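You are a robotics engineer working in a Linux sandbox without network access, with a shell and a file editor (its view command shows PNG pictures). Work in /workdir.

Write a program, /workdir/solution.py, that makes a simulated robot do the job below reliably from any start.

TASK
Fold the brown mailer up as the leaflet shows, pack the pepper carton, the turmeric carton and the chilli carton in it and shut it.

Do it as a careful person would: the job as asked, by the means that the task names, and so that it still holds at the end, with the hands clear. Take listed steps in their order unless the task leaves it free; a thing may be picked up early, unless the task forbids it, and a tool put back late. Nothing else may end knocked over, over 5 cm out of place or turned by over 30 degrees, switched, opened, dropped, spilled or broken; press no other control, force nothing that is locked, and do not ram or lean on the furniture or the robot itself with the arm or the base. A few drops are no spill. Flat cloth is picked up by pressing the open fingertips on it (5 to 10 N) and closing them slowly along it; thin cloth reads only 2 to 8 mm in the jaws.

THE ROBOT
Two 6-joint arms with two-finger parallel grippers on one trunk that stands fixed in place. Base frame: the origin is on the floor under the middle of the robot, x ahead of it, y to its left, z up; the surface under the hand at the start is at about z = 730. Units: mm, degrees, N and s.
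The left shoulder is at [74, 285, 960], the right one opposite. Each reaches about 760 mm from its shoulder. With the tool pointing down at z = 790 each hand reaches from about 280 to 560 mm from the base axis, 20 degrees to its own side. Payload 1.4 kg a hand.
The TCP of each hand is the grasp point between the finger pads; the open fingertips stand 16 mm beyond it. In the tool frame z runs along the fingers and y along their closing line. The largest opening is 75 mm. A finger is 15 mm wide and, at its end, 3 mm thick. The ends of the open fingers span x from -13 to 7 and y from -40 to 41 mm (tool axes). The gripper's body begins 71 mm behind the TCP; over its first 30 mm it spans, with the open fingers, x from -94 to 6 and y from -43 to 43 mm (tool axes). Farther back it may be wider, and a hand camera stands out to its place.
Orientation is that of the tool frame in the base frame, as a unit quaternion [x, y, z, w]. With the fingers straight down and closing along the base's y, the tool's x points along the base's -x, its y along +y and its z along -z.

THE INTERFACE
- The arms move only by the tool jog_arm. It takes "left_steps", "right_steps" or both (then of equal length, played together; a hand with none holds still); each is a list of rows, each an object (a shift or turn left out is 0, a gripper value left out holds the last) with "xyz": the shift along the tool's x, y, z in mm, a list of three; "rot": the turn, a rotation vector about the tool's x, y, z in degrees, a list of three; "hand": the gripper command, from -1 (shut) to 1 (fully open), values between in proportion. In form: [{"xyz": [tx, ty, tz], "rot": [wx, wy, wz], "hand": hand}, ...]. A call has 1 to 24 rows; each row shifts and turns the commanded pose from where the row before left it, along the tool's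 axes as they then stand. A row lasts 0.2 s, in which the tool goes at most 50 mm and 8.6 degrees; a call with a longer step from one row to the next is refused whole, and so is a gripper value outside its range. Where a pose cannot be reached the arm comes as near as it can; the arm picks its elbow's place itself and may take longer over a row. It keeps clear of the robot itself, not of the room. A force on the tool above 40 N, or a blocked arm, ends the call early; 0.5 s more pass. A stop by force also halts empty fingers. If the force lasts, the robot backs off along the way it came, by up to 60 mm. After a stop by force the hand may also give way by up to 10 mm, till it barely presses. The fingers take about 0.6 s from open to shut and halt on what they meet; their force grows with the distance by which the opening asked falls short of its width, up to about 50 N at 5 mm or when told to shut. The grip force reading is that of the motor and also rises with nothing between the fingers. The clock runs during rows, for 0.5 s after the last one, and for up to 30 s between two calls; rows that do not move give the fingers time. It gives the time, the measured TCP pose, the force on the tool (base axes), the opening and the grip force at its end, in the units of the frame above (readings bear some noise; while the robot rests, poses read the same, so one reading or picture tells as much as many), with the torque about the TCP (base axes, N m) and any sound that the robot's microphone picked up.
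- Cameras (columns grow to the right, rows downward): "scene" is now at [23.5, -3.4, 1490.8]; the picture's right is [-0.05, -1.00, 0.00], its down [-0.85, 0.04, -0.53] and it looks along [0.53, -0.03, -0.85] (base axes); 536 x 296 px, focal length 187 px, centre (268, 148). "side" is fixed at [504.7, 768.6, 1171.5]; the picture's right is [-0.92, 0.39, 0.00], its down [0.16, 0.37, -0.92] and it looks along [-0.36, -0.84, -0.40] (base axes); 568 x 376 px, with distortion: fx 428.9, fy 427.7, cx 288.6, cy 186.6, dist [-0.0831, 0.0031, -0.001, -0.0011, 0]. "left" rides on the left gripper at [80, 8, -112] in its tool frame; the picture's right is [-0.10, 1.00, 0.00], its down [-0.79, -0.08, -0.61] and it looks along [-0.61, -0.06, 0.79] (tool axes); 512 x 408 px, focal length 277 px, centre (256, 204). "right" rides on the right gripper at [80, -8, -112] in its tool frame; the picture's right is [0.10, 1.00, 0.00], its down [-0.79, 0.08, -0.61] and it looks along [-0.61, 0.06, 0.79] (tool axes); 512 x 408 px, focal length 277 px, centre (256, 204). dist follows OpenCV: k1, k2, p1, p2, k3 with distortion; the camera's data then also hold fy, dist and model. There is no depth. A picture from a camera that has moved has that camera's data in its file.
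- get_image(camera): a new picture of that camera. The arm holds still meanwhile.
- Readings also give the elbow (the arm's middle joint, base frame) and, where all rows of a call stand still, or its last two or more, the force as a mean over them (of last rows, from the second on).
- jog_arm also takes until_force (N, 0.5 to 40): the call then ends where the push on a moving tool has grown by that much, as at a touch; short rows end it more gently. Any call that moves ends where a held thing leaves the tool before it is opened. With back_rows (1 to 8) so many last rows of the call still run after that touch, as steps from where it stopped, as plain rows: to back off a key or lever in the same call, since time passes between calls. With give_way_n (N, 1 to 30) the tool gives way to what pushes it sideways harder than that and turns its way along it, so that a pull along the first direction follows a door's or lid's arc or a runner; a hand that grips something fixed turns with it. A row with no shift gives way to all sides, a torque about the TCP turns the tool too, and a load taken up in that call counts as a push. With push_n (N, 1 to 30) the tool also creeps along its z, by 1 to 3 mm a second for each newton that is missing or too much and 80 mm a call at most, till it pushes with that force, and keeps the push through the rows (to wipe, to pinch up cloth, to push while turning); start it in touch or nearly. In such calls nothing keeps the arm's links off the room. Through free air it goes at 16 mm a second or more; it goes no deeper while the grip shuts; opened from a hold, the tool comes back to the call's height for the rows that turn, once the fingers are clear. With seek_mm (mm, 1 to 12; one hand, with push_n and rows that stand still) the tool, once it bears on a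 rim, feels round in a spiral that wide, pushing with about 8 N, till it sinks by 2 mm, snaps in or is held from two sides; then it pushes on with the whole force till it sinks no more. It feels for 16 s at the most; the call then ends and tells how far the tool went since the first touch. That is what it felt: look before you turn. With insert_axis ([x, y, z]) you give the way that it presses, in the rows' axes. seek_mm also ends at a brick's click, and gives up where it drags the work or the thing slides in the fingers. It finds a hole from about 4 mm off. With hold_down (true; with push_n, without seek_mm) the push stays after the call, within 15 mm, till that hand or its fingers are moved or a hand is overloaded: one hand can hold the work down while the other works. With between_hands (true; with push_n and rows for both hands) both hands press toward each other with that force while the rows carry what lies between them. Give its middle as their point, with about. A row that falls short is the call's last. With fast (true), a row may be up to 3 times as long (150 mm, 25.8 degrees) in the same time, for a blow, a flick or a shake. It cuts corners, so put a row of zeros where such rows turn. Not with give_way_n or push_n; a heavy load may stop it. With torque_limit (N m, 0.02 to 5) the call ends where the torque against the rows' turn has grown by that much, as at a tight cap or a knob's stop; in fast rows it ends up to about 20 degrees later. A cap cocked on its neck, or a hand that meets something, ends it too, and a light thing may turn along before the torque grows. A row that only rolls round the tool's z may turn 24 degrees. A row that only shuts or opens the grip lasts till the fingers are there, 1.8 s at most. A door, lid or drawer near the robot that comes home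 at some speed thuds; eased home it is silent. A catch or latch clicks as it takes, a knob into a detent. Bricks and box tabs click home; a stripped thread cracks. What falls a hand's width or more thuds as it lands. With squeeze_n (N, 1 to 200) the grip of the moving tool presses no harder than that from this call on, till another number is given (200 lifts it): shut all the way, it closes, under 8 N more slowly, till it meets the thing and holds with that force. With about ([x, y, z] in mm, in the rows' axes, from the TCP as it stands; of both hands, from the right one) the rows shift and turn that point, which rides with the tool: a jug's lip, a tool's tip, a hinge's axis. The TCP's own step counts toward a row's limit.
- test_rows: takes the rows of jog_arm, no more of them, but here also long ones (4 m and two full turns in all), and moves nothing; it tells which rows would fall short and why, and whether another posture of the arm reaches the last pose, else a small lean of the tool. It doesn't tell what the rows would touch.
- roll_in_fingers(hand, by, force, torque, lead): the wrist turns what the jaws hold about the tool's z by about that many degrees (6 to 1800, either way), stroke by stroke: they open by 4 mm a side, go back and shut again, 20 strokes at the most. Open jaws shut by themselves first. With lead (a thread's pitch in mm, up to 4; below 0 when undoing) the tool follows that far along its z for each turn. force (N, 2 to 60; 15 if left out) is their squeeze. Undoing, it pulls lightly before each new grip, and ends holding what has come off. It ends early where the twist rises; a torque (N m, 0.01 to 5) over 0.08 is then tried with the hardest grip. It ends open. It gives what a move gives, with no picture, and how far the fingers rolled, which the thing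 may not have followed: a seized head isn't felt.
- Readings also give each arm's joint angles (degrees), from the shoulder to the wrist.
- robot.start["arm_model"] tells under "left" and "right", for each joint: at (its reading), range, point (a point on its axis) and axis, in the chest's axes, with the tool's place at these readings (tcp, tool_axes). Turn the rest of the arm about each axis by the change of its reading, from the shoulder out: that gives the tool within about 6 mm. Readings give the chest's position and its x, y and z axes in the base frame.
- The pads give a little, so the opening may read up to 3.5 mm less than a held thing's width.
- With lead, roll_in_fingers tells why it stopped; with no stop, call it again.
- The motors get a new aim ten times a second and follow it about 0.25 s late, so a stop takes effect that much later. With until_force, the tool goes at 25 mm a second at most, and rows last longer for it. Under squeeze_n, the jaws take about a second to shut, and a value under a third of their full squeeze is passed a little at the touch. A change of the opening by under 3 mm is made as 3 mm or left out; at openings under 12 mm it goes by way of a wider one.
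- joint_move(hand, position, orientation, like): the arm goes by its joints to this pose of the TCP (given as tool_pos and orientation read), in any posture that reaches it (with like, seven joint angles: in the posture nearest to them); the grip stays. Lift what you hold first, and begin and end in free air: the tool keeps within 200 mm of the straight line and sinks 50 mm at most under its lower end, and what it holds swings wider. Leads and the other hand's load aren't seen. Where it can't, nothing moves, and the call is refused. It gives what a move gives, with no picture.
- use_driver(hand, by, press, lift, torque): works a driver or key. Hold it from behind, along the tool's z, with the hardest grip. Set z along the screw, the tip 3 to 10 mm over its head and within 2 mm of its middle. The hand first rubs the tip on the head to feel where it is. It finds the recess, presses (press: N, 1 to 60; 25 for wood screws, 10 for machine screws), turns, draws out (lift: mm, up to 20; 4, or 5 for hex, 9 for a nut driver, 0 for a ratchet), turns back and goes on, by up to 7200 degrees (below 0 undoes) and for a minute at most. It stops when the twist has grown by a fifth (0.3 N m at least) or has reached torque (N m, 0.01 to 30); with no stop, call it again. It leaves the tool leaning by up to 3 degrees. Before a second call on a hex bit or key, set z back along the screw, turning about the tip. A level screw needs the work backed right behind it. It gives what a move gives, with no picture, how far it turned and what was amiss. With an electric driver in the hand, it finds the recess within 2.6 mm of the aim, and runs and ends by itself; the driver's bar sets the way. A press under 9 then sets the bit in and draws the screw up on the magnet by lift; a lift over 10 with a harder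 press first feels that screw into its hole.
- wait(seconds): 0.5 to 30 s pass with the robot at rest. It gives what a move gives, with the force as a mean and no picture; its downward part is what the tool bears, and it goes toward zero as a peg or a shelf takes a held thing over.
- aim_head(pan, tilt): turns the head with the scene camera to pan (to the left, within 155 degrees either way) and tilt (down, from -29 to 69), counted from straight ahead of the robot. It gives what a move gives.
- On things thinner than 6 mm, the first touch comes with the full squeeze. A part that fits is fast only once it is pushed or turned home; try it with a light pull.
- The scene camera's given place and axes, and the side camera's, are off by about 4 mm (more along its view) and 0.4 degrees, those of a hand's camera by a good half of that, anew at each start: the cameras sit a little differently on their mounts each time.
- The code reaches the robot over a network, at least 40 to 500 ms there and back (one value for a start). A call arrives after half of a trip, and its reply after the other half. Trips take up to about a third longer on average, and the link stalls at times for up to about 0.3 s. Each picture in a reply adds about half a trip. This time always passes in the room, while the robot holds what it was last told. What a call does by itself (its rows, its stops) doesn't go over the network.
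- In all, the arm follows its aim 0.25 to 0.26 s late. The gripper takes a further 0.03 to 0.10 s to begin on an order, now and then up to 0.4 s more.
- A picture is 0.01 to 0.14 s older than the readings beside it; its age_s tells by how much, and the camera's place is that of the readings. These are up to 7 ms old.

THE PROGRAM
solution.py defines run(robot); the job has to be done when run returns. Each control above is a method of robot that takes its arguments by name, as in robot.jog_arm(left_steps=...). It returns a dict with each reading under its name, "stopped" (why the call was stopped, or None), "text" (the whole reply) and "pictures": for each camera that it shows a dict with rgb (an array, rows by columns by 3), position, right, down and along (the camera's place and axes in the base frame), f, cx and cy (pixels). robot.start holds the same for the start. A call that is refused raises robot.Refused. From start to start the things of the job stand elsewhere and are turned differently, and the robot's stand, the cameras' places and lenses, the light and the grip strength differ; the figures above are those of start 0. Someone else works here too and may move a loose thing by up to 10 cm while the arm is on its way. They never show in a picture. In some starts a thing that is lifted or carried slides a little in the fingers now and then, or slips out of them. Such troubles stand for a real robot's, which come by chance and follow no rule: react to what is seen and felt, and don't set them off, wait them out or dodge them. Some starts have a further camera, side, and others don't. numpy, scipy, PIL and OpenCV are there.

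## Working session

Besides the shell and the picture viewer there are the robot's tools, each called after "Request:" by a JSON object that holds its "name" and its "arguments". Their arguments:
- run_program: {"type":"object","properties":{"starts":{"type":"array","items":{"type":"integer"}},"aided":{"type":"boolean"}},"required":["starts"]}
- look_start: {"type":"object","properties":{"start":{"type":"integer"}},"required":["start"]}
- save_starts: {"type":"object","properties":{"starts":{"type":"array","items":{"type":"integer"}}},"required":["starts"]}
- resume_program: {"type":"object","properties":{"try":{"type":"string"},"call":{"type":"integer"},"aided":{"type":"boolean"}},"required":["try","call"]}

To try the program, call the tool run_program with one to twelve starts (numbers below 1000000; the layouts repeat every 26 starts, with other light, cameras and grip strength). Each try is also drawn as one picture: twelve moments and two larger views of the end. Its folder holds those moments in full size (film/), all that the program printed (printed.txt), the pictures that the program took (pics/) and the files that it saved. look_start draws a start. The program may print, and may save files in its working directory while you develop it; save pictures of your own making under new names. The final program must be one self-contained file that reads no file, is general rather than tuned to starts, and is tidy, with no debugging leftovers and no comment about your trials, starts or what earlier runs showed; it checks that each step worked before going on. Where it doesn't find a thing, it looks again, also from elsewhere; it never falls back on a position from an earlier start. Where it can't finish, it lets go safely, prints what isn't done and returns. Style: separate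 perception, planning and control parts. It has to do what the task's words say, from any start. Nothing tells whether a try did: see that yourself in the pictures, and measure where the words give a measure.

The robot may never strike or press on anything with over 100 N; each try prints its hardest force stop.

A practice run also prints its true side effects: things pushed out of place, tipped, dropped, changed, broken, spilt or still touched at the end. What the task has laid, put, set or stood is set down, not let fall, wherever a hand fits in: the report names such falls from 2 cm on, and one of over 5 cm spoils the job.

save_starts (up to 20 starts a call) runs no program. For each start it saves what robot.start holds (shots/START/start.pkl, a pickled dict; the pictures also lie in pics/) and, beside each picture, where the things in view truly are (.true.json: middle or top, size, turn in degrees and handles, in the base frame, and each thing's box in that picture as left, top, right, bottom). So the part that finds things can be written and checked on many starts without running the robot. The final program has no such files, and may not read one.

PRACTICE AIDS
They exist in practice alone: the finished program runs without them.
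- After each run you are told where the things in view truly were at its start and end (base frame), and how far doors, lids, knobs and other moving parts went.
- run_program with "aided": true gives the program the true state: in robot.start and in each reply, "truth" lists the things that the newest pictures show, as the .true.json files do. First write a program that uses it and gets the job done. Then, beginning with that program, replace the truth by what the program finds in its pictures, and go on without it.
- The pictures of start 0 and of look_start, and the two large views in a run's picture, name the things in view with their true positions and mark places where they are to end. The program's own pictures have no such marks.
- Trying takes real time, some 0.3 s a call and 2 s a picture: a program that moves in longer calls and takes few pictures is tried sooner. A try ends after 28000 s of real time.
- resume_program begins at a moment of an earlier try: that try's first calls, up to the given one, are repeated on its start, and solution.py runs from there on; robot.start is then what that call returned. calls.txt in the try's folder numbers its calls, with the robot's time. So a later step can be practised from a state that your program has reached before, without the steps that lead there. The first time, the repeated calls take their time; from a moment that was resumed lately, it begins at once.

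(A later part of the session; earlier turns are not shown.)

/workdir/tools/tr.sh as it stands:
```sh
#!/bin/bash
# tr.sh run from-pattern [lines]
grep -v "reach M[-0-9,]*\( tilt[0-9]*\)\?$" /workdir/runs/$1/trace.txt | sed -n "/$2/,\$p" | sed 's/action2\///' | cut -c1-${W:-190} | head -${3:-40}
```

Request:
{"name": "run_program", "arguments": {"starts": [7,6,2,17], "aided": true}}

```text
start 7: the program ran to its end; ended at 370 s after 171 calls; force stops 0; side effects: none; picture: runs/042_start7/film.png
truly, at the start (base frame, mm): brown mailer middle [401.0, -66.0, 741.0], turned -45.0 degrees; pepper carton middle [216.0, 96.0, 748.0], turned 106.0 degrees; brown mailer inside top [404.0, -63.0, 742.0], turned -45.0 degrees; turmeric carton middle [538.0, -317.0, 748.0], turned 134.0 degrees; chilli carton middle [593.0, -133.0, 748.0], turned 124.0 degrees; brown mailer left wall top middle [302.0, 34.0, 741.0], turned to -0.0 degrees (shut 90.0, open 0.0); brown mailer left inner wall middle [282.0, 53.0, 741.0], turned to -0.0 degrees (shut 90.0, open 0.0); brown mailer left outer wall middle [322.0, 13.0, 741.0], turned to 0.0 degrees (shut 90.0, open 0.0); brown mailer left front ear middle [278.0, -42.0, 741.0], turned to -0.0 degrees (shut 90.0, open 0.0); brown mailer left back ear middle [378.0, 57.0, 741.0], turned to 0.0 degrees (shut 90.0, open 0.0); brown mailer right front ear middle [424.0, -188.0, 741.0], turned to -0.0 degrees (shut 90.0, open 0.0); brown mailer front wall middle [350.0, -116.0, 741.0], turned to 0.0 degrees (shut 90.0, open 0.0); brown mailer left lid wing middle [434.0, 104.0, 741.0], turned to 0.0 degrees (shut 90.0, open 0.0); brown mailer back wall middle [452.0, -15.0, 741.0], turned to -0.0 degrees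 (shut 90.0, open 0.0); sample parcel work board middle [449.0, -18.0, 735.0], turned -45.0 degrees; brown mailer right outer wall middle [480.0, -145.0, 741.0], turned to 0.0 degrees (shut 90.0, open 0.0)
truly, at the end (base frame, mm): brown mailer middle [372.0, -18.0, 741.0], turned -89.0 degrees; pepper carton middle [303.0, 301.0, 748.0], turned 148.0 degrees; brown mailer inside top [376.0, -18.0, 742.0], turned -89.0 degrees; turmeric carton middle [538.0, -317.0, 748.0], turned 134.0 degrees; chilli carton middle [627.0, -178.0, 748.0], turned 117.0 degrees; brown mailer right lid wing middle [392.0, -105.0, 834.0], turned to 59.9 degrees (shut 90.0, open 0.0); brown mailer left lid wing middle [402.0, 79.0, 837.0], turned to 5.9 degrees (shut 90.0, open 0.0); brown mailer tuck flap middle [392.0, -18.0, 903.0], turned to 0.1 degrees (shut 90.0, open 0.0); brown mailer left front ear middle [335.0, 64.0, 770.0], turned to 90.8 degrees (shut 90.0, open 0.0); brown mailer right front ear middle [339.0, -102.0, 770.0], turned to 90.6 degrees (shut 90.0, open 0.0); brown mailer lid middle [407.0, -18.0, 837.0], turned to 9.9 degrees (shut 90.0, open 0.0); brown mailer left inner wall middle [368.0, 150.0, 741.0], turned to 0.3 degrees (shut 90.0, open 0.0); brown mailer left wall top middle [369.0, 122.0, 741.0], turned to -0.1 degrees (shut 90.0, open 0.0); brown mailer left back ear middle [396.0, 68.0, 764.0], turned to 83.0 degrees (shut 90.0, open 0.0); brown mailer right back ear middle [400.0, -103.0, 764.0], turned to 84.9 degrees (shut 90.0, open 0.0); brown mailer right wall top middle [376.0, -159.0, 741.0], turned to -0.0 degrees (shut 90.0, open 0.0)
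truly, parts that move: brown mailer left wall top turns from 90 (shut) to 0 (open) degrees: -0 at the start, -1 to 1.6 on the way, -0.1 at the end; brown mailer left inner wall turns from 90 (shut) to 0 (open) degrees: -0 at the start, -0 to 1.2 on the way, 0.3 at the end; brown mailer left outer wall turns from 90 (shut) to 0 (open) degrees: 0 at the start, -0.1 to 7.4 on the way, 0.1 at the end; brown mailer left front ear turns from 90 (shut) to 0 (open) degrees: -0 at the start, -8.6 to 172 on the way, 90.8 at the end; brown mailer left back ear turns from 90 (shut) to 0 (open) degrees: 0 at the start, -46 to 160.1 on the way, 83 at the end; brown mailer right front ear turns from 90 (shut) to 0 (open) degrees: -0 at the start, -18.3 to 171.4 on the way, 90.6 at the end; brown mailer front wall turns from 90 (shut) to 0 (open) degrees: 0 at the start, 0 to 147.4 on the way, 70.7 at the end; brown mailer left lid wing turns from 90 (shut) to 0 (open) degrees: 0 at the start, -14.1 to 5.9 on the way, 5.9 at the end
#0 0s looking for the blank
#11 17s folding the front wall up
#73 129s lifting the lid
#92 172s folding the back wall up
#102 202s folding the ears in
#120 247s folding the ears in
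#139 294s rolling the side walls in
While standing the back wall up: the lid is not between the fingers.
While looking again: the mailer is not where it was.
While looking again: the mailer is not where it was.
While looking again: the mailer is not where it was.
{'topL': -0.1, 'innerL': 0.3, 'outerL': 0.1, 'fearL': 90.8, 'bearL': 83.0, 'fearR': 90.6, 'front': 70.7, 'wingL': 5.9, 'back': 92.3, 'outerR': 0.0, 'innerR': -0.0, 'topR': -0.0, 'lid': 9.9, 'bearR': 84.9, 'wingR': 59.9, 'tuck': 0.1}
CRASH recover:1694 < ensure:1729 < ensure:2238 < <lambda>:2267 < roll_side:1901 < <lambda>:1747 Failure('finding the mailer again')

start 6: the program ran to its end; ended at 315 s after 163 calls; force stops 1, the hardest at 40 N; side effects: parcel front is still touched; picture: runs/042_start6/film.png
truly, at the start (base frame, mm): brown mailer middle [472.0, 5.0, 741.0], turned -45.0 degrees; pepper carton middle [269.0, 75.0, 748.0], turned -117.0 degrees; brown mailer inside top [474.0, 8.0, 742.0], turned -45.0 degrees; turmeric carton middle [670.0, -270.0, 748.0], turned 139.0 degrees; chilli carton middle [755.0, -199.0, 748.0], turned -151.0 degrees; brown mailer left front ear middle [349.0, 28.0, 741.0], turned to -0.0 degrees (shut 90.0, open 0.0); brown mailer left wall top middle [372.0, 104.0, 741.0], turned to -0.0 degrees (shut 90.0, open 0.0); brown mailer left inner wall middle [353.0, 124.0, 741.0], turned to -0.0 degrees (shut 90.0, open 0.0); brown mailer left outer wall middle [392.0, 84.0, 741.0], turned to 0.0 degrees (shut 90.0, open 0.0); brown mailer left back ear middle [448.0, 127.0, 741.0], turned to 0.0 degrees (shut 90.0, open 0.0); brown mailer front wall middle [421.0, -46.0, 741.0], turned to 0.0 degrees (shut 90.0, open 0.0); brown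 mailer right front ear middle [495.0, -118.0, 741.0], turned to -0.0 degrees (shut 90.0, open 0.0); brown mailer back wall middle [523.0, 56.0, 741.0], turned to -0.0 degrees (shut 90.0, open 0.0); sample parcel work board middle [520.0, 53.0, 735.0], turned -45.0 degrees; brown mailer left lid wing middle [505.0, 175.0, 741.0], turned to 0.0 degrees (shut 90.0, open 0.0); brown mailer right outer wall middle [551.0, -74.0, 741.0], turned to 0.0 degrees (shut 90.0, open 0.0)
truly, at the end (base frame, mm): brown mailer middle [398.0, 34.0, 741.0], turned -91.0 degrees; pepper carton middle [250.0, 124.0, 748.0], turned -110.0 degrees; brown mailer inside top [402.0, 34.0, 742.0], turned -91.0 degrees; turmeric carton middle [670.0, -270.0, 748.0], turned 138.0 degrees; chilli carton middle [755.0, -199.0, 748.0], turned -151.0 degrees; brown mailer right front ear middle [350.0, -69.0, 765.0], turned to -4.8 degrees (shut 90.0, open 0.0); brown mailer front wall middle [353.0, 34.0, 767.0], turned to 90.9 degrees (shut 90.0, open 0.0); brown mailer right outer wall middle [397.0, -78.0, 741.0], turned to 0.3 degrees (shut 90.0, open 0.0); brown mailer right wall top middle [397.0, -106.0, 741.0], turned to -0.0 degrees (shut 90.0, open 0.0); brown mailer right back ear middle [456.0, -69.0, 763.0], turned to -18.0 degrees (shut 90.0, open 0.0); brown mailer left lid wing middle [459.0, 123.0, 839.0], turned to 50.3 degrees (shut 90.0, open 0.0); brown mailer back wall middle [452.0, 33.0, 766.0], turned to 73.1 degrees (shut 90.0, open 0.0); brown mailer right inner wall middle [397.0, -134.0, 741.0], turned to -0.0 degrees (shut 90.0, open 0.0); brown mailer right lid wing middle [468.0, -63.0, 836.0], turned to 8.5 degrees (shut 90.0, open 0.0); brown mailer lid middle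 [471.0, 33.0, 834.0], turned to 0.9 degrees (shut 90.0, open 0.0); brown mailer left front ear middle [353.0, 137.0, 765.0], turned to -2.7 degrees (shut 90.0, open 0.0)
truly, parts that move: brown mailer left front ear turns from 90 (shut) to 0 (open) degrees: -0 at the start, -4.3 to 0.1 on the way, -2.7 at the end; brown mailer left wall top turns from 90 (shut) to 0 (open) degrees: -0 at the start, -1 to 1.5 on the way, 1.1 at the end; brown mailer left inner wall turns from 90 (shut) to 0 (open) degrees: -0 at the start, -0 to 1.1 on the way, 0.5 at the end; brown mailer left outer wall turns from 90 (shut) to 0 (open) degrees: 0 at the start, -0.1 to 7 on the way, 0.1 at the end; brown mailer left back ear turns from 90 (shut) to 0 (open) degrees: 0 at the start, -52.3 to 151.4 on the way, 76.8 at the end; brown mailer front wall turns from 90 (shut) to 0 (open) degrees: 0 at the start, 0 to 146.5 on the way, 90.9 at the end; brown mailer right front ear turns from 90 (shut) to 0 (open) degrees: -0 at the start, -15.7 to 0.1 on the way, -4.8 at the end; brown mailer back wall turns from 90 (shut) to 0 (open) degrees: -0 at the start, -0 to 158.7 on the way, 73.1 at the end
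#0 0s looking for the blank
#11 16s folding the front wall up
#86 138s lifting the lid
#108 196s folding the back wall up
While folding the back wall up: stopped in row 1 (right hand): the force on the tool passed its limit at 40 N (the readings are from after the stop); the commanded pose is now the measured one.
#124 234s folding the ears in
While folding the ears in: the front wall is not between the fingers.
#135 256s folding the ears in
#153 297s folding the ears in
{'fearL': -2.7, 'topL': 1.1, 'innerL': 0.5, 'outerL': 0.1, 'bearL': 76.8, 'front': 90.9, 'fearR': -4.8, 'back': 73.1, 'wingL': 50.3, 'outerR': 0.3, 'topR': -0.0, 'lid': 0.9, 'innerR': -0.0, 'bearR': -18.0, 'wingR': 8.5, 'tuck': -0.1}
CRASH ensure:1731 < ensure:2238 < <lambda>:2267 < work:1745 < EXPERIMENT:2269 < run:2257 Failure('folding the ears in')

start 2: the program ran to its end; ended at 378 s after 177 calls; force stops 0; side effects: none; picture: runs/042_start2/film.png
truly, at the start (base frame, mm): brown mailer middle [472.0, -66.0, 741.0], turned -45.0 degrees; pepper carton middle [385.0, 172.0, 748.0], turned -72.0 degrees; brown mailer inside top [474.0, -63.0, 742.0], turned -45.0 degrees; turmeric carton middle [704.0, -135.0, 748.0], turned -22.0 degrees; chilli carton middle [714.0, -325.0, 748.0], turned -17.0 degrees; brown mailer left inner wall middle [353.0, 53.0, 741.0], turned to -0.0 degrees (shut 90.0, open 0.0); brown mailer left wall top middle [372.0, 33.0, 741.0], turned to -0.0 degrees (shut 90.0, open 0.0); brown mailer left outer wall middle [392.0, 13.0, 741.0], turned to 0.0 degrees (shut 90.0, open 0.0); brown mailer front wall middle [421.0, -116.0, 741.0], turned to 0.0 degrees (shut 90.0, open 0.0); brown mailer left back ear middle [448.0, 57.0, 741.0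], turned to 0.0 degrees (shut 90.0, open 0.0); brown mailer left front ear middle [349.0, -43.0, 741.0], turned to -0.0 degrees (shut 90.0, open 0.0); brown mailer right front ear middle [495.0, -188.0, 741.0], turned to -0.0 degrees (shut 90.0, open 0.0); brown mailer left lid wing middle [505.0, 104.0, 741.0], turned to 0.0 degrees (shut 90.0, open 0.0); brown mailer right outer wall middle [551.0, -145.0, 741.0], turned to 0.0 degrees (shut 90.0, open 0.0); brown mailer right wall top middle [571.0, -165.0, 741.0], turned to -0.0 degrees (shut 90.0, open 0.0); brown mailer back wall middle [523.0, -15.0, 741.0], turned to -0.0 degrees (shut 90.0, open 0.0)
truly, at the end (base frame, mm): brown mailer middle [395.0, -6.0, 741.0], turned -90.0 degrees; pepper carton middle [349.0, 332.0, 748.0], turned -51.0 degrees; brown mailer inside top [399.0, -6.0, 742.0], turned -90.0 degrees; turmeric carton middle [704.0, -135.0, 748.0], turned -22.0 degrees; chilli carton middle [714.0, -325.0, 748.0], turned -17.0 degrees; brown mailer right lid wing middle [413.0, -93.0, 834.0], turned to 60.8 degrees (shut 90.0, open 0.0); brown mailer tuck flap middle [415.0, -6.0, 903.0], turned to -0.0 degrees (shut 90.0, open 0.0); brown mailer left lid wing middle [428.0, 91.0, 838.0], turned to 2.3 degrees (shut 90.0, open 0.0); brown mailer left front ear middle [357.0, 77.0, 771.0], turned to 90.6 degrees (shut 90.0, open 0.0); brown mailer right front ear middle [357.0, -89.0, 771.0], turned to 90.8 degrees (shut 90.0, open 0.0); brown mailer lid middle [429.0, -6.0, 837.0], turned to 9.9 degrees (shut 90.0, open 0.0); brown mailer front wall middle [339.0, -6.0, 765.0], turned to 66.9 degrees (shut 90.0, open 0.0); brown mailer right inner wall middle [395.0, -174.0, 741.0],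 turned to -0.0 degrees (shut 90.0, open 0.0); brown mailer right wall top middle [395.0, -146.0, 741.0], turned to -0.0 degrees (shut 90.0, open 0.0); brown mailer left wall top middle [395.0, 134.0, 741.0], turned to -0.1 degrees (shut 90.0, open 0.0); brown mailer left back ear middle [420.0, 81.0, 764.0], turned to 81.3 degrees (shut 90.0, open 0.0)
truly, parts that move: brown mailer left inner wall turns from 90 (shut) to 0 (open) degrees: -0 at the start, -0 to 1 on the way, 0.2 at the end; brown mailer left wall top turns from 90 (shut) to 0 (open) degrees: -0 at the start, -0.9 to 5.7 on the way, -0.1 at the end; brown mailer left outer wall turns from 90 (shut) to 0 (open) degrees: 0 at the start, -0.1 to 2.7 on the way, 0.1 at the end; brown mailer front wall turns from 90 (shut) to 0 (open) degrees: 0 at the start, 0 to 144.9 on the way, 66.9 at the end; brown mailer left back ear turns from 90 (shut) to 0 (open) degrees: 0 at the start, -54 to 157 on the way, 81.3 at the end; brown mailer left front ear turns from 90 (shut) to 0 (open) degrees: -0 at the start, -1.8 to 172 on the way, 90.6 at the end; brown mailer right front ear turns from 90 (shut) to 0 (open) degrees: -0 at the start, -12.3 to 172 on the way, 90.8 at the end; brown mailer left lid wing turns from 90 (shut) to 0 (open) degrees: 0 at the start, -11.1 to 2.3 on the way, 2.3 at the end
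#0 0s looking for the blank
#11 17s folding the front wall up
#72 124s lifting the lid
#91 167s folding the back wall up
#101 197s folding the ears in
#119 242s folding the ears in
#138 288s folding the ears in
#145 309s rolling the side walls in
While standing the back wall up: the lid is not between the fingers.
While looking again: the mailer is not where it was.
While looking again: the mailer is not where it was.
While looking again: the mailer is not where it was.
{'innerL': 0.2, 'topL': -0.1, 'outerL': 0.1, 'front': 66.9, 'bearL': 81.3, 'fearL': 90.6, 'fearR': 90.8, 'wingL': 2.3, 'outerR': 0.2, 'topR': -0.0, 'back': 92.3, 'lid': 9.9, 'innerR': -0.0, 'bearR': 92.0, 'wingR': 60.8, 'tuck': -0.0}
CRASH recover:1694 < ensure:1729 < ensure:2238 < <lambda>:2267 < roll_side:1901 < <lambda>:1747 Failure('finding the mailer again')

start 17: the program ran to its end; ended at 361 s after 172 calls; force stops 0; side effects: none; picture: runs/042_start17/film.png
truly, at the start (base frame, mm): brown mailer middle [348.0, -14.0, 741.0], turned -45.0 degrees; pepper carton middle [234.0, 255.0, 748.0], turned 75.0 degrees; brown mailer inside top [351.0, -11.0, 742.0], turned -45.0 degrees; turmeric carton middle [630.0, -144.0, 748.0], turned 52.0 degrees; chilli carton middle [526.0, -233.0, 748.0], turned 124.0 degrees; brown mailer left lid wing middle [381.0, 156.0, 741.0], turned to 0.0 degrees (shut 90.0, open 0.0); brown mailer left back ear middle [324.0, 109.0, 741.0], turned to 0.0 degrees (shut 90.0, open 0.0); sample parcel work board middle [365.0, 63.0, 735.0], turned -45.0 degrees; brown mailer lid middle [449.0, 88.0, 741.0], turned to -0.0 degrees (shut 90.0, open 0.0); brown mailer back wall middle [399.0, 38.0, 741.0], turned to -0.0 degrees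 (shut 90.0, open 0.0); brown mailer left outer wall middle [268.0, 65.0, 741.0], turned to 0.0 degrees (shut 90.0, open 0.0); brown mailer tuck flap middle [496.0, 136.0, 741.0], turned to -0.0 degrees (shut 90.0, open 0.0); brown mailer left wall top middle [248.0, 85.0, 741.0], turned to -0.0 degrees (shut 90.0, open 0.0); brown mailer left inner wall middle [229.0, 104.0, 741.0], turned to -0.0 degrees (shut 90.0, open 0.0); brown mailer front wall middle [298.0, -65.0, 741.0], turned to 0.0 degrees (shut 90.0, open 0.0); brown mailer right front ear middle [372.0, -136.0, 741.0], turned to -0.0 degrees (shut 90.0, open 0.0)
truly, at the end (base frame, mm): brown mailer middle [375.0, -28.0, 741.0], turned -90.0 degrees; pepper carton middle [234.0, 255.0, 748.0], turned 75.0 degrees; brown mailer inside top [379.0, -28.0, 742.0], turned -90.0 degrees; turmeric carton middle [689.0, -183.0, 748.0], turned 54.0 degrees; chilli carton middle [548.0, -309.0, 748.0], turned 118.0 degrees; brown mailer right lid wing middle [393.0, -114.0, 834.0], turned to 60.5 degrees (shut 90.0, open 0.0); brown mailer tuck flap middle [395.0, -28.0, 903.0], turned to 0.2 degrees (shut 90.0, open 0.0); brown mailer left lid wing middle [410.0, 69.0, 838.0], turned to -1.1 degrees (shut 90.0, open 0.0); brown mailer right front ear middle [338.0, -111.0, 771.0], turned to 90.5 degrees (shut 90.0, open 0.0); brown mailer left front ear middle [338.0, 56.0, 771.0], turned to 91.0 degrees (shut 90.0, open 0.0); brown mailer lid middle [410.0, -28.0, 837.0], turned to 10.0 degrees (shut 90.0, open 0.0); brown mailer front wall middle [319.0, -27.0, 765.0], turned to 67.8 degrees (shut 90.0, open 0.0); brown mailer right wall top middle [375.0, -168.0, 741.0], turned to 0.0 degrees (shut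 90.0, open 0.0); brown mailer right inner wall middle [375.0, -195.0, 741.0], turned to 0.0 degrees (shut 90.0, open 0.0); brown mailer right back ear middle [400.0, -113.0, 764.0], turned to 85.0 degrees (shut 90.0, open 0.0); brown mailer left inner wall middle [376.0, 140.0, 741.0], turned to 0.2 degrees (shut 90.0, open 0.0)
truly, parts that move: brown mailer left lid wing turns from 90 (shut) to 0 (open) degrees: 0 at the start, -5.7 to 0.1 on the way, -1.1 at the end; brown mailer left back ear turns from 90 (shut) to 0 (open) degrees: 0 at the start, -52 to 161.4 on the way, 83.5 at the end; brown mailer lid turns from 90 (shut) to 0 (open) degrees: -0 at the start, -0 to 25 on the way, 10 at the end; brown mailer back wall turns from 90 (shut) to 0 (open) degrees: -0 at the start, -0 to 159.2 on the way, 92.2 at the end; brown mailer left outer wall turns from 90 (shut) to 0 (open) degrees: 0 at the start, -0.1 to 7.2 on the way, 0.1 at the end; brown mailer tuck flap turns from 90 (shut) to 0 (open) degrees: -0 at the start, -0 to 0.2 on the way, 0.2 at the end; brown mailer left wall top turns from 90 (shut) to 0 (open) degrees: -0 at the start, -1 to 1.6 on the way, -0.1 at the end; brown mailer left inner wall turns from 90 (shut) to 0 (open) degrees: -0 at the start, -0 to 1.1 on the way, 0.2 at the end
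#0 0s looking for the blank
#11 15s folding the front wall up
#74 124s lifting the lid
#93 167s folding the back wall up
#103 196s folding the ears in
#121 242s folding the ears in
#140 286s rolling the side walls in
While standing the back wall up: the lid is not between the fingers.
While looking again: the mailer is not where it was.
While looking again: the mailer is not where it was.
While looking again: the mailer is not where it was.
{'wingL': -1.1, 'bearL': 83.5, 'lid': 10.0, 'back': 92.2, 'outerL': 0.1, 'tuck': 0.2, 'topL': -0.1, 'innerL': 0.2, 'front': 67.8, 'fearR': 90.5, 'innerR': 0.0, 'topR': 0.0, 'outerR': 0.1, 'bearR': 85.0, 'wingR': 60.5, 'fearL': 91.0}
CRASH recover:1694 < ensure:1729 < ensure:2238 < <lambda>:2267 < roll_side:1901 < <lambda>:1747 Failure('finding the mailer again')
```

```bash
cd /workdir; W=200 tools/tr.sh 042_start7 'folding the ears' 62 | grep -v 'go_to_view\|clear_hands'; echo; W=200 tools/tr.sh 042_start6 'lifting the lid' 60 | grep -v 'go_to_view\|clear_hands'
```

```text
#102 202s == folding the ears in
#103 210s pinch_wall/reach M365,-17,-89 back=92
#104 213s hold_wall/pinch_wall M372,-11,-89 front=88 back=89 |r [ 53 -41  40] F[ 0 -1  1] w1
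#105 214s hold_wall/pinch_wall M373,-13,-89 |r [ 55 -40  40] F[ 0 -2  2] w1
#106 215s fold_ears/hold_wall M373,-13,-89 |r [ 54 -44  38] F[-1  1 12] w1
#110 219s look26 ll 0.81 0.3s dM[ 4.2  2.4 -0.1]
#112 230s fold_ears M377,-17,-91 bearL=160 wingL=6 back=76 |l [50 40 18] F[ 2 -1  2] w0
#113 232s fold_ears M377,-17,-91 bearL=83 |l [ 74 -23  58] F[-1  2 -2] w0
#115 240s fold_ears M375,-15,-89 fearL=172 |l [ 48 -35  25] F[1 4 0] w0
#116 242s fold_ears M375,-15,-89 fearL=91 |l [ 95 -12  75] F[-1  1 -2] w0
#120 247s look27 ll 0.79 3.3s dM[ 2.7  1.5 -0.7] fearL=91:+3 bearL?=83:+2 front=89:+1 wingL=6:-5 back=76:-1
#120 247s == folding the ears in
#121 253s withdraw/shift M375,-15,-89 front=71 |r [ 93 -51  76] F[-0  0 -1] w40
#123 258s hold_wall/pinch_wall M374,-16,-89 front=90 |l [ 56 -46  37] F[ 1 -2  1] w1
#124 259s hold_wall/pinch_wall M371,-18,-89 |l [ 52 -50  37] F[ 1  2 -0] w1
#125 260s fold_ears/hold_wall M371,-19,-89 |l [ 59 -47  35] F[ 0 -0 10] w1
#129 264s look28 rr 0.84 1.2s dM[ 3.2  1.9 -0.9] front=90:-1
#131 275s fold_ears M372,-18,-89 back=63 lid=6 bearR=162 wingR=60 |r [51 42 19] F[ 2 -2  2] w0
#132 277s fold_ears M372,-18,-89 back=69 bearR=85 |r [ 75 -23  59] F[-1  2 -2] w0
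#134 287s fold_ears M371,-19,-89 fearR=171 |r [ 48 -36  27] F[ 1  2 -0] w0
#135 289s fold_ears M371,-19,-89 fearR=91 |r [ 96 -11  76] F[-1 -1 -1] w0
#139 294s look29 rr 0.78 3.0s dM[ 1.3  2.  -0.7] fearR=91:-3 front=90:+0 back=69:-2 bearR=85:-3 wingR=60:-42
#139 294s == rolling the side walls in
#139 294s == standing the back wall up
#141 303s stand_back/take_lid M372,-18,-89 back=92 lid=10 |r [61 72 76] F[ 0  3 -1] w0
#141 303s TROUBLE the lid is not between the fingers
#142 304s withdraw/shift M372,-18,-89 |r [108  76  93] F[-2 -4  0] w0
#143 306s withdraw/shift M372,-18,-89 front=71 |l [ 84 -46  76] F[-1  2 -1] w45
#148 314s look30 rl 0.55 REJECTED 1.3s
#148 314s look31 rl 0.54 FAR REJECTED 6.7s
#149 324s withdraw/shift M372,-18,-89 |r [68 -3 47] F[-0 -0 -2] w75
#150 326s withdraw/shift M372,-18,-89 |l [69 -4 45] F[-0 -0 -2] w75
#158 337s look32 rl 0.57 REJECTED 1.4s
#158 337s look33 rl 0.57 FAR REJECTED 7.7s
#159 349s withdraw/shift M372,-18,-89 |r [68 -2 48] F[ 1 -1 -2] w75
#160 350s withdraw/shift M372,-18,-89 |l [67 -3 46] F[ 1  1 -2] w75
#168 362s look34 rl 0.55 REJECTED 0.9s
#168 362s look35 rl 0.55 FAR REJECTED 4.9s

#86 138s == lifting the lid
#88 146s lift_lid/pinch_wall M407,47,-87 front=89 |l [ 40 -47  37] F[ 0 -1  1] w1
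#89 146s lift_lid/pinch_wall M404,43,-89 |l [ 36 -50  37] F[-0  2  1] w1
#93 150s look24 rr 0.78 0.3s dM[-5.1 -5.3  0.7] fearL=-4:+5 fearR=-4:+6
#95 155s lift_lid M400,44,-90 tilt9 outerL=7 |r [100 149   6] F[ 1  3 -0] w0 |l [ 48 -47  45] F[-1  2  1] w1
#96 158s lift_lid M399,51,-88 tilt4 outerL=1 front=75 wingR=2 |l [ 39 -48  79] F[-0  1 -2] w30
#98 165s lift_lid/press M398,52,-87 back=4 wingR=8 |l [ 71 -11  -4] F[ 7 -0 16] w0
#99 165s look25 r 0.80 0.1s dM[-3.1 -4.2  0.2] fearL=-4:+5
#101 173s lift_lid M391,48,-91 bearL=-5 back=46 wingR=23 |r [151 136  38] F[-0 -7  1] w0
#102 175s withdraw/shift M390,51,-91 |l [91 -5 37] F[ 1  2 -2] w0
#105 179s look26 rl 0.48 REJECTED 2.7s
#105 179s look27 rl 0.49 FAR REJECTED 11.9s
#108 196s look28 rlrl 0.64 4.7s dM[-4.7 -2.8 -0.2] bearL=-4:+5 back?=45:-1 lid?=1:+2 wingR=23:+0
#108 196s == folding the back wall up
#110 207s fold_back/press M390,51,-91 |l [165  -3  -3] F[ 5 -0 25] w54
#111 211s fold_back M390,51,-91 back=129 lid=2 |r [54  0 57] F[ 2 -2  0] w0
#112 213s fold_back M390,51,-91 bearL=-17 back=152 lid=22 bearR=-16 wingR=8 |r [ 54 -14  23] F[ 5 -1 17] w0
#114 219s fold_back M388,52,-91 bearL=-52 front=34 back=159 lid=13 bearR=-52 |r [ 52 -14  20] F[-1  2  2] w0
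#114 219s TROUBLE stopped in row 1 (right hand): the force on the tool passed its limit at 40 N (the readings are from after the stop); the commanded pose is now the measured one
#115 221s withdraw/shift M386,52,-92 fearL=-2 bearL=-24 lid=10 bearR=-24 |r [63 -8 65] F[-1  0 -1] w0
#116 222s withdraw/shift M386,52,-92 back=126 |l [186   6  48] F[-2  0 -2] w54
#121 229s look29 rl 0.69 2.7s dM[-3.2 -4.1  0.2] front=55:+21 back?=94:-1 lid=9:+2 bearR=-24:+25 wingR=8:+1
#124 234s look30 rl 0.72 0.3s dM[-3.7 -4.3  0.2] front=55:+20 bearR=-24:+25
#124 234s == folding the ears in
#126 245s hold_wall/pinch_wall M392,55,-108 front=52 back=86 lid=8 |r [ 57 -43  35] F[ 2 -1  1] w0
#126 245s TROUBLE the front wall is not between the fingers
#127 247s withdraw/shift M374,53,-115 front=55 |r [ 86 -43  74] F[-2  1 -2] w45
#132 252s look31 rl 0.84 1.0s dM[-1.9 -5.1 -0.6] front=55:-1 bearR=-24:+25
#135 256s look32 rl 0.80 0.3s dM[-2.9 -5.9 -0.7] bearR=-24:+24
#135 256s == folding the ears in
#137 262s hold_wall/pinch_wall M376,53,-116 tilt1 front=88 |r [ 57 -44  33] F[-0 -0 -0] w1
#138 265s hold_wall/pinch_wall M403,43,-90 tilt4 front=85 |r [69 14 36] F[ 3 -2  1] w1
#139 266s fold_ears/hold_wall M400,40,-90 tilt1 front=90 |r [ 61 -46  31] F[ 1 -2  4] w1
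#143 270s look33 ll 0.80 0.3s dM[-5.5 -2.7  0.5] bearR=-24:+25
#145 279s fold_ears M398,31,-92 bearL=151 back=64 wingL=61 lid=1 |l [46 45 37] F[ 7 -3  3] w0
#146 281s fold_ears M399,32,-91 bearL=77 back=71 wingL=50 bearR=-15 |l [ 66 -19  78] F[-1  3 -2] w0
#147 286s fold_ears/reach M398,33,-91 bearR=-17
#148 290s fold_ears M398,33,-91 |l [ 37 -37  46] F[-0  3 -1] w0
#149 292s fold_ears M398,33,-91 |l [88 -7 92] F[ 0  2 -1] w0
#153 297s look34 ll 0.63 2.4s dM[-13.1  -2.1   0.4] fearL=-3:-4 bearL?=77:+13 front=91:+0 back=73:-2 wingL=50:-51 lid=1:+6 bearR=-18:+18
#153 297s == folding the ears in
#155 305s fold_ears M398,34,-91 |l [ 37 -37  46] F[-1  3 -1] w0
#156 307s fold_ears M398,34,-91 |l [89 -7 91] F[-1 -1 -2] w0
#160 312s look35 ll 0.70 1.6s dM[-4.5 -2.2  0.7] fearL=-3:-2 front=91:+1 wingL=50:-51 lid=1:+4 bearR=-18:+19
```

```bash
cd /workdir && ls && wc -l src/* && cat tools/mk.sh && cat /tmp/e1.py
```

```text
old
pics
runs
shots
solution.py
src
start0
tools
v
   214 src/arms.py
    58 src/blank.py
    99 src/cartons.py
   512 src/job.py
   149 src/kin.py
     9 src/main.py
   123 src/pic.py
    89 src/route.py
    71 src/solid.py
   155 src/stage.py
   171 src/strokes.py
   356 src/track.py
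    82 src/world.py
   181 src/x_dev.py
  2269 total
#!/bin/bash
# mk.sh: final program.  mk.sh dev [STOP] [run:call ...]: with the practice wrapper
cd /workdir
parts="src/kin.py src/blank.py src/solid.py src/arms.py src/world.py src/pic.py src/track.py src/cartons.py src/route.py src/stage.py src/strokes.py src/job.py"
if [ "$1" = dev ]; then
python3 - "${@:2}" > /tmp/x_head.py <<'Q'
import sys,glob,pickle,zlib
stop=sys.argv[1] if len(sys.argv)>1 and sys.argv[1]!='-' else ''
S=[]
for a in sys.argv[2:]:
    r,c=a.split(':'); S.append(pickle.load(open(glob.glob(f'/workdir/runs/{r}/cp_{int(c):03d}.pkl')[0],'rb')))
print(f'\nEXPERIMENT=None\nSTOP={stop!r}\nRESUME={zlib.compress(pickle.dumps(S)).hex() if S else ""!r}')
Q
cat $parts /tmp/x_head.py src/x_dev.py $EXP > solution.py
else cat $parts src/main.py > solution.py; fi
python3 -c "import ast;ast.parse(open('/workdir/solution.py').read())"; date
def EXPERIMENT(job):
    ensure = job.ensure
    job.ensure = lambda what, done, action, tries=3: ensure(what, done, action, 1 if 'shutting' in what else min(tries, 2) if 'packing' in what or 'standing' in what else tries)
    try:
        job.work()
    finally:
        for c in ('scene', 'left', 'right'):
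            job.robot.get_image(camera=c)
        print(job.spy.angles())
```

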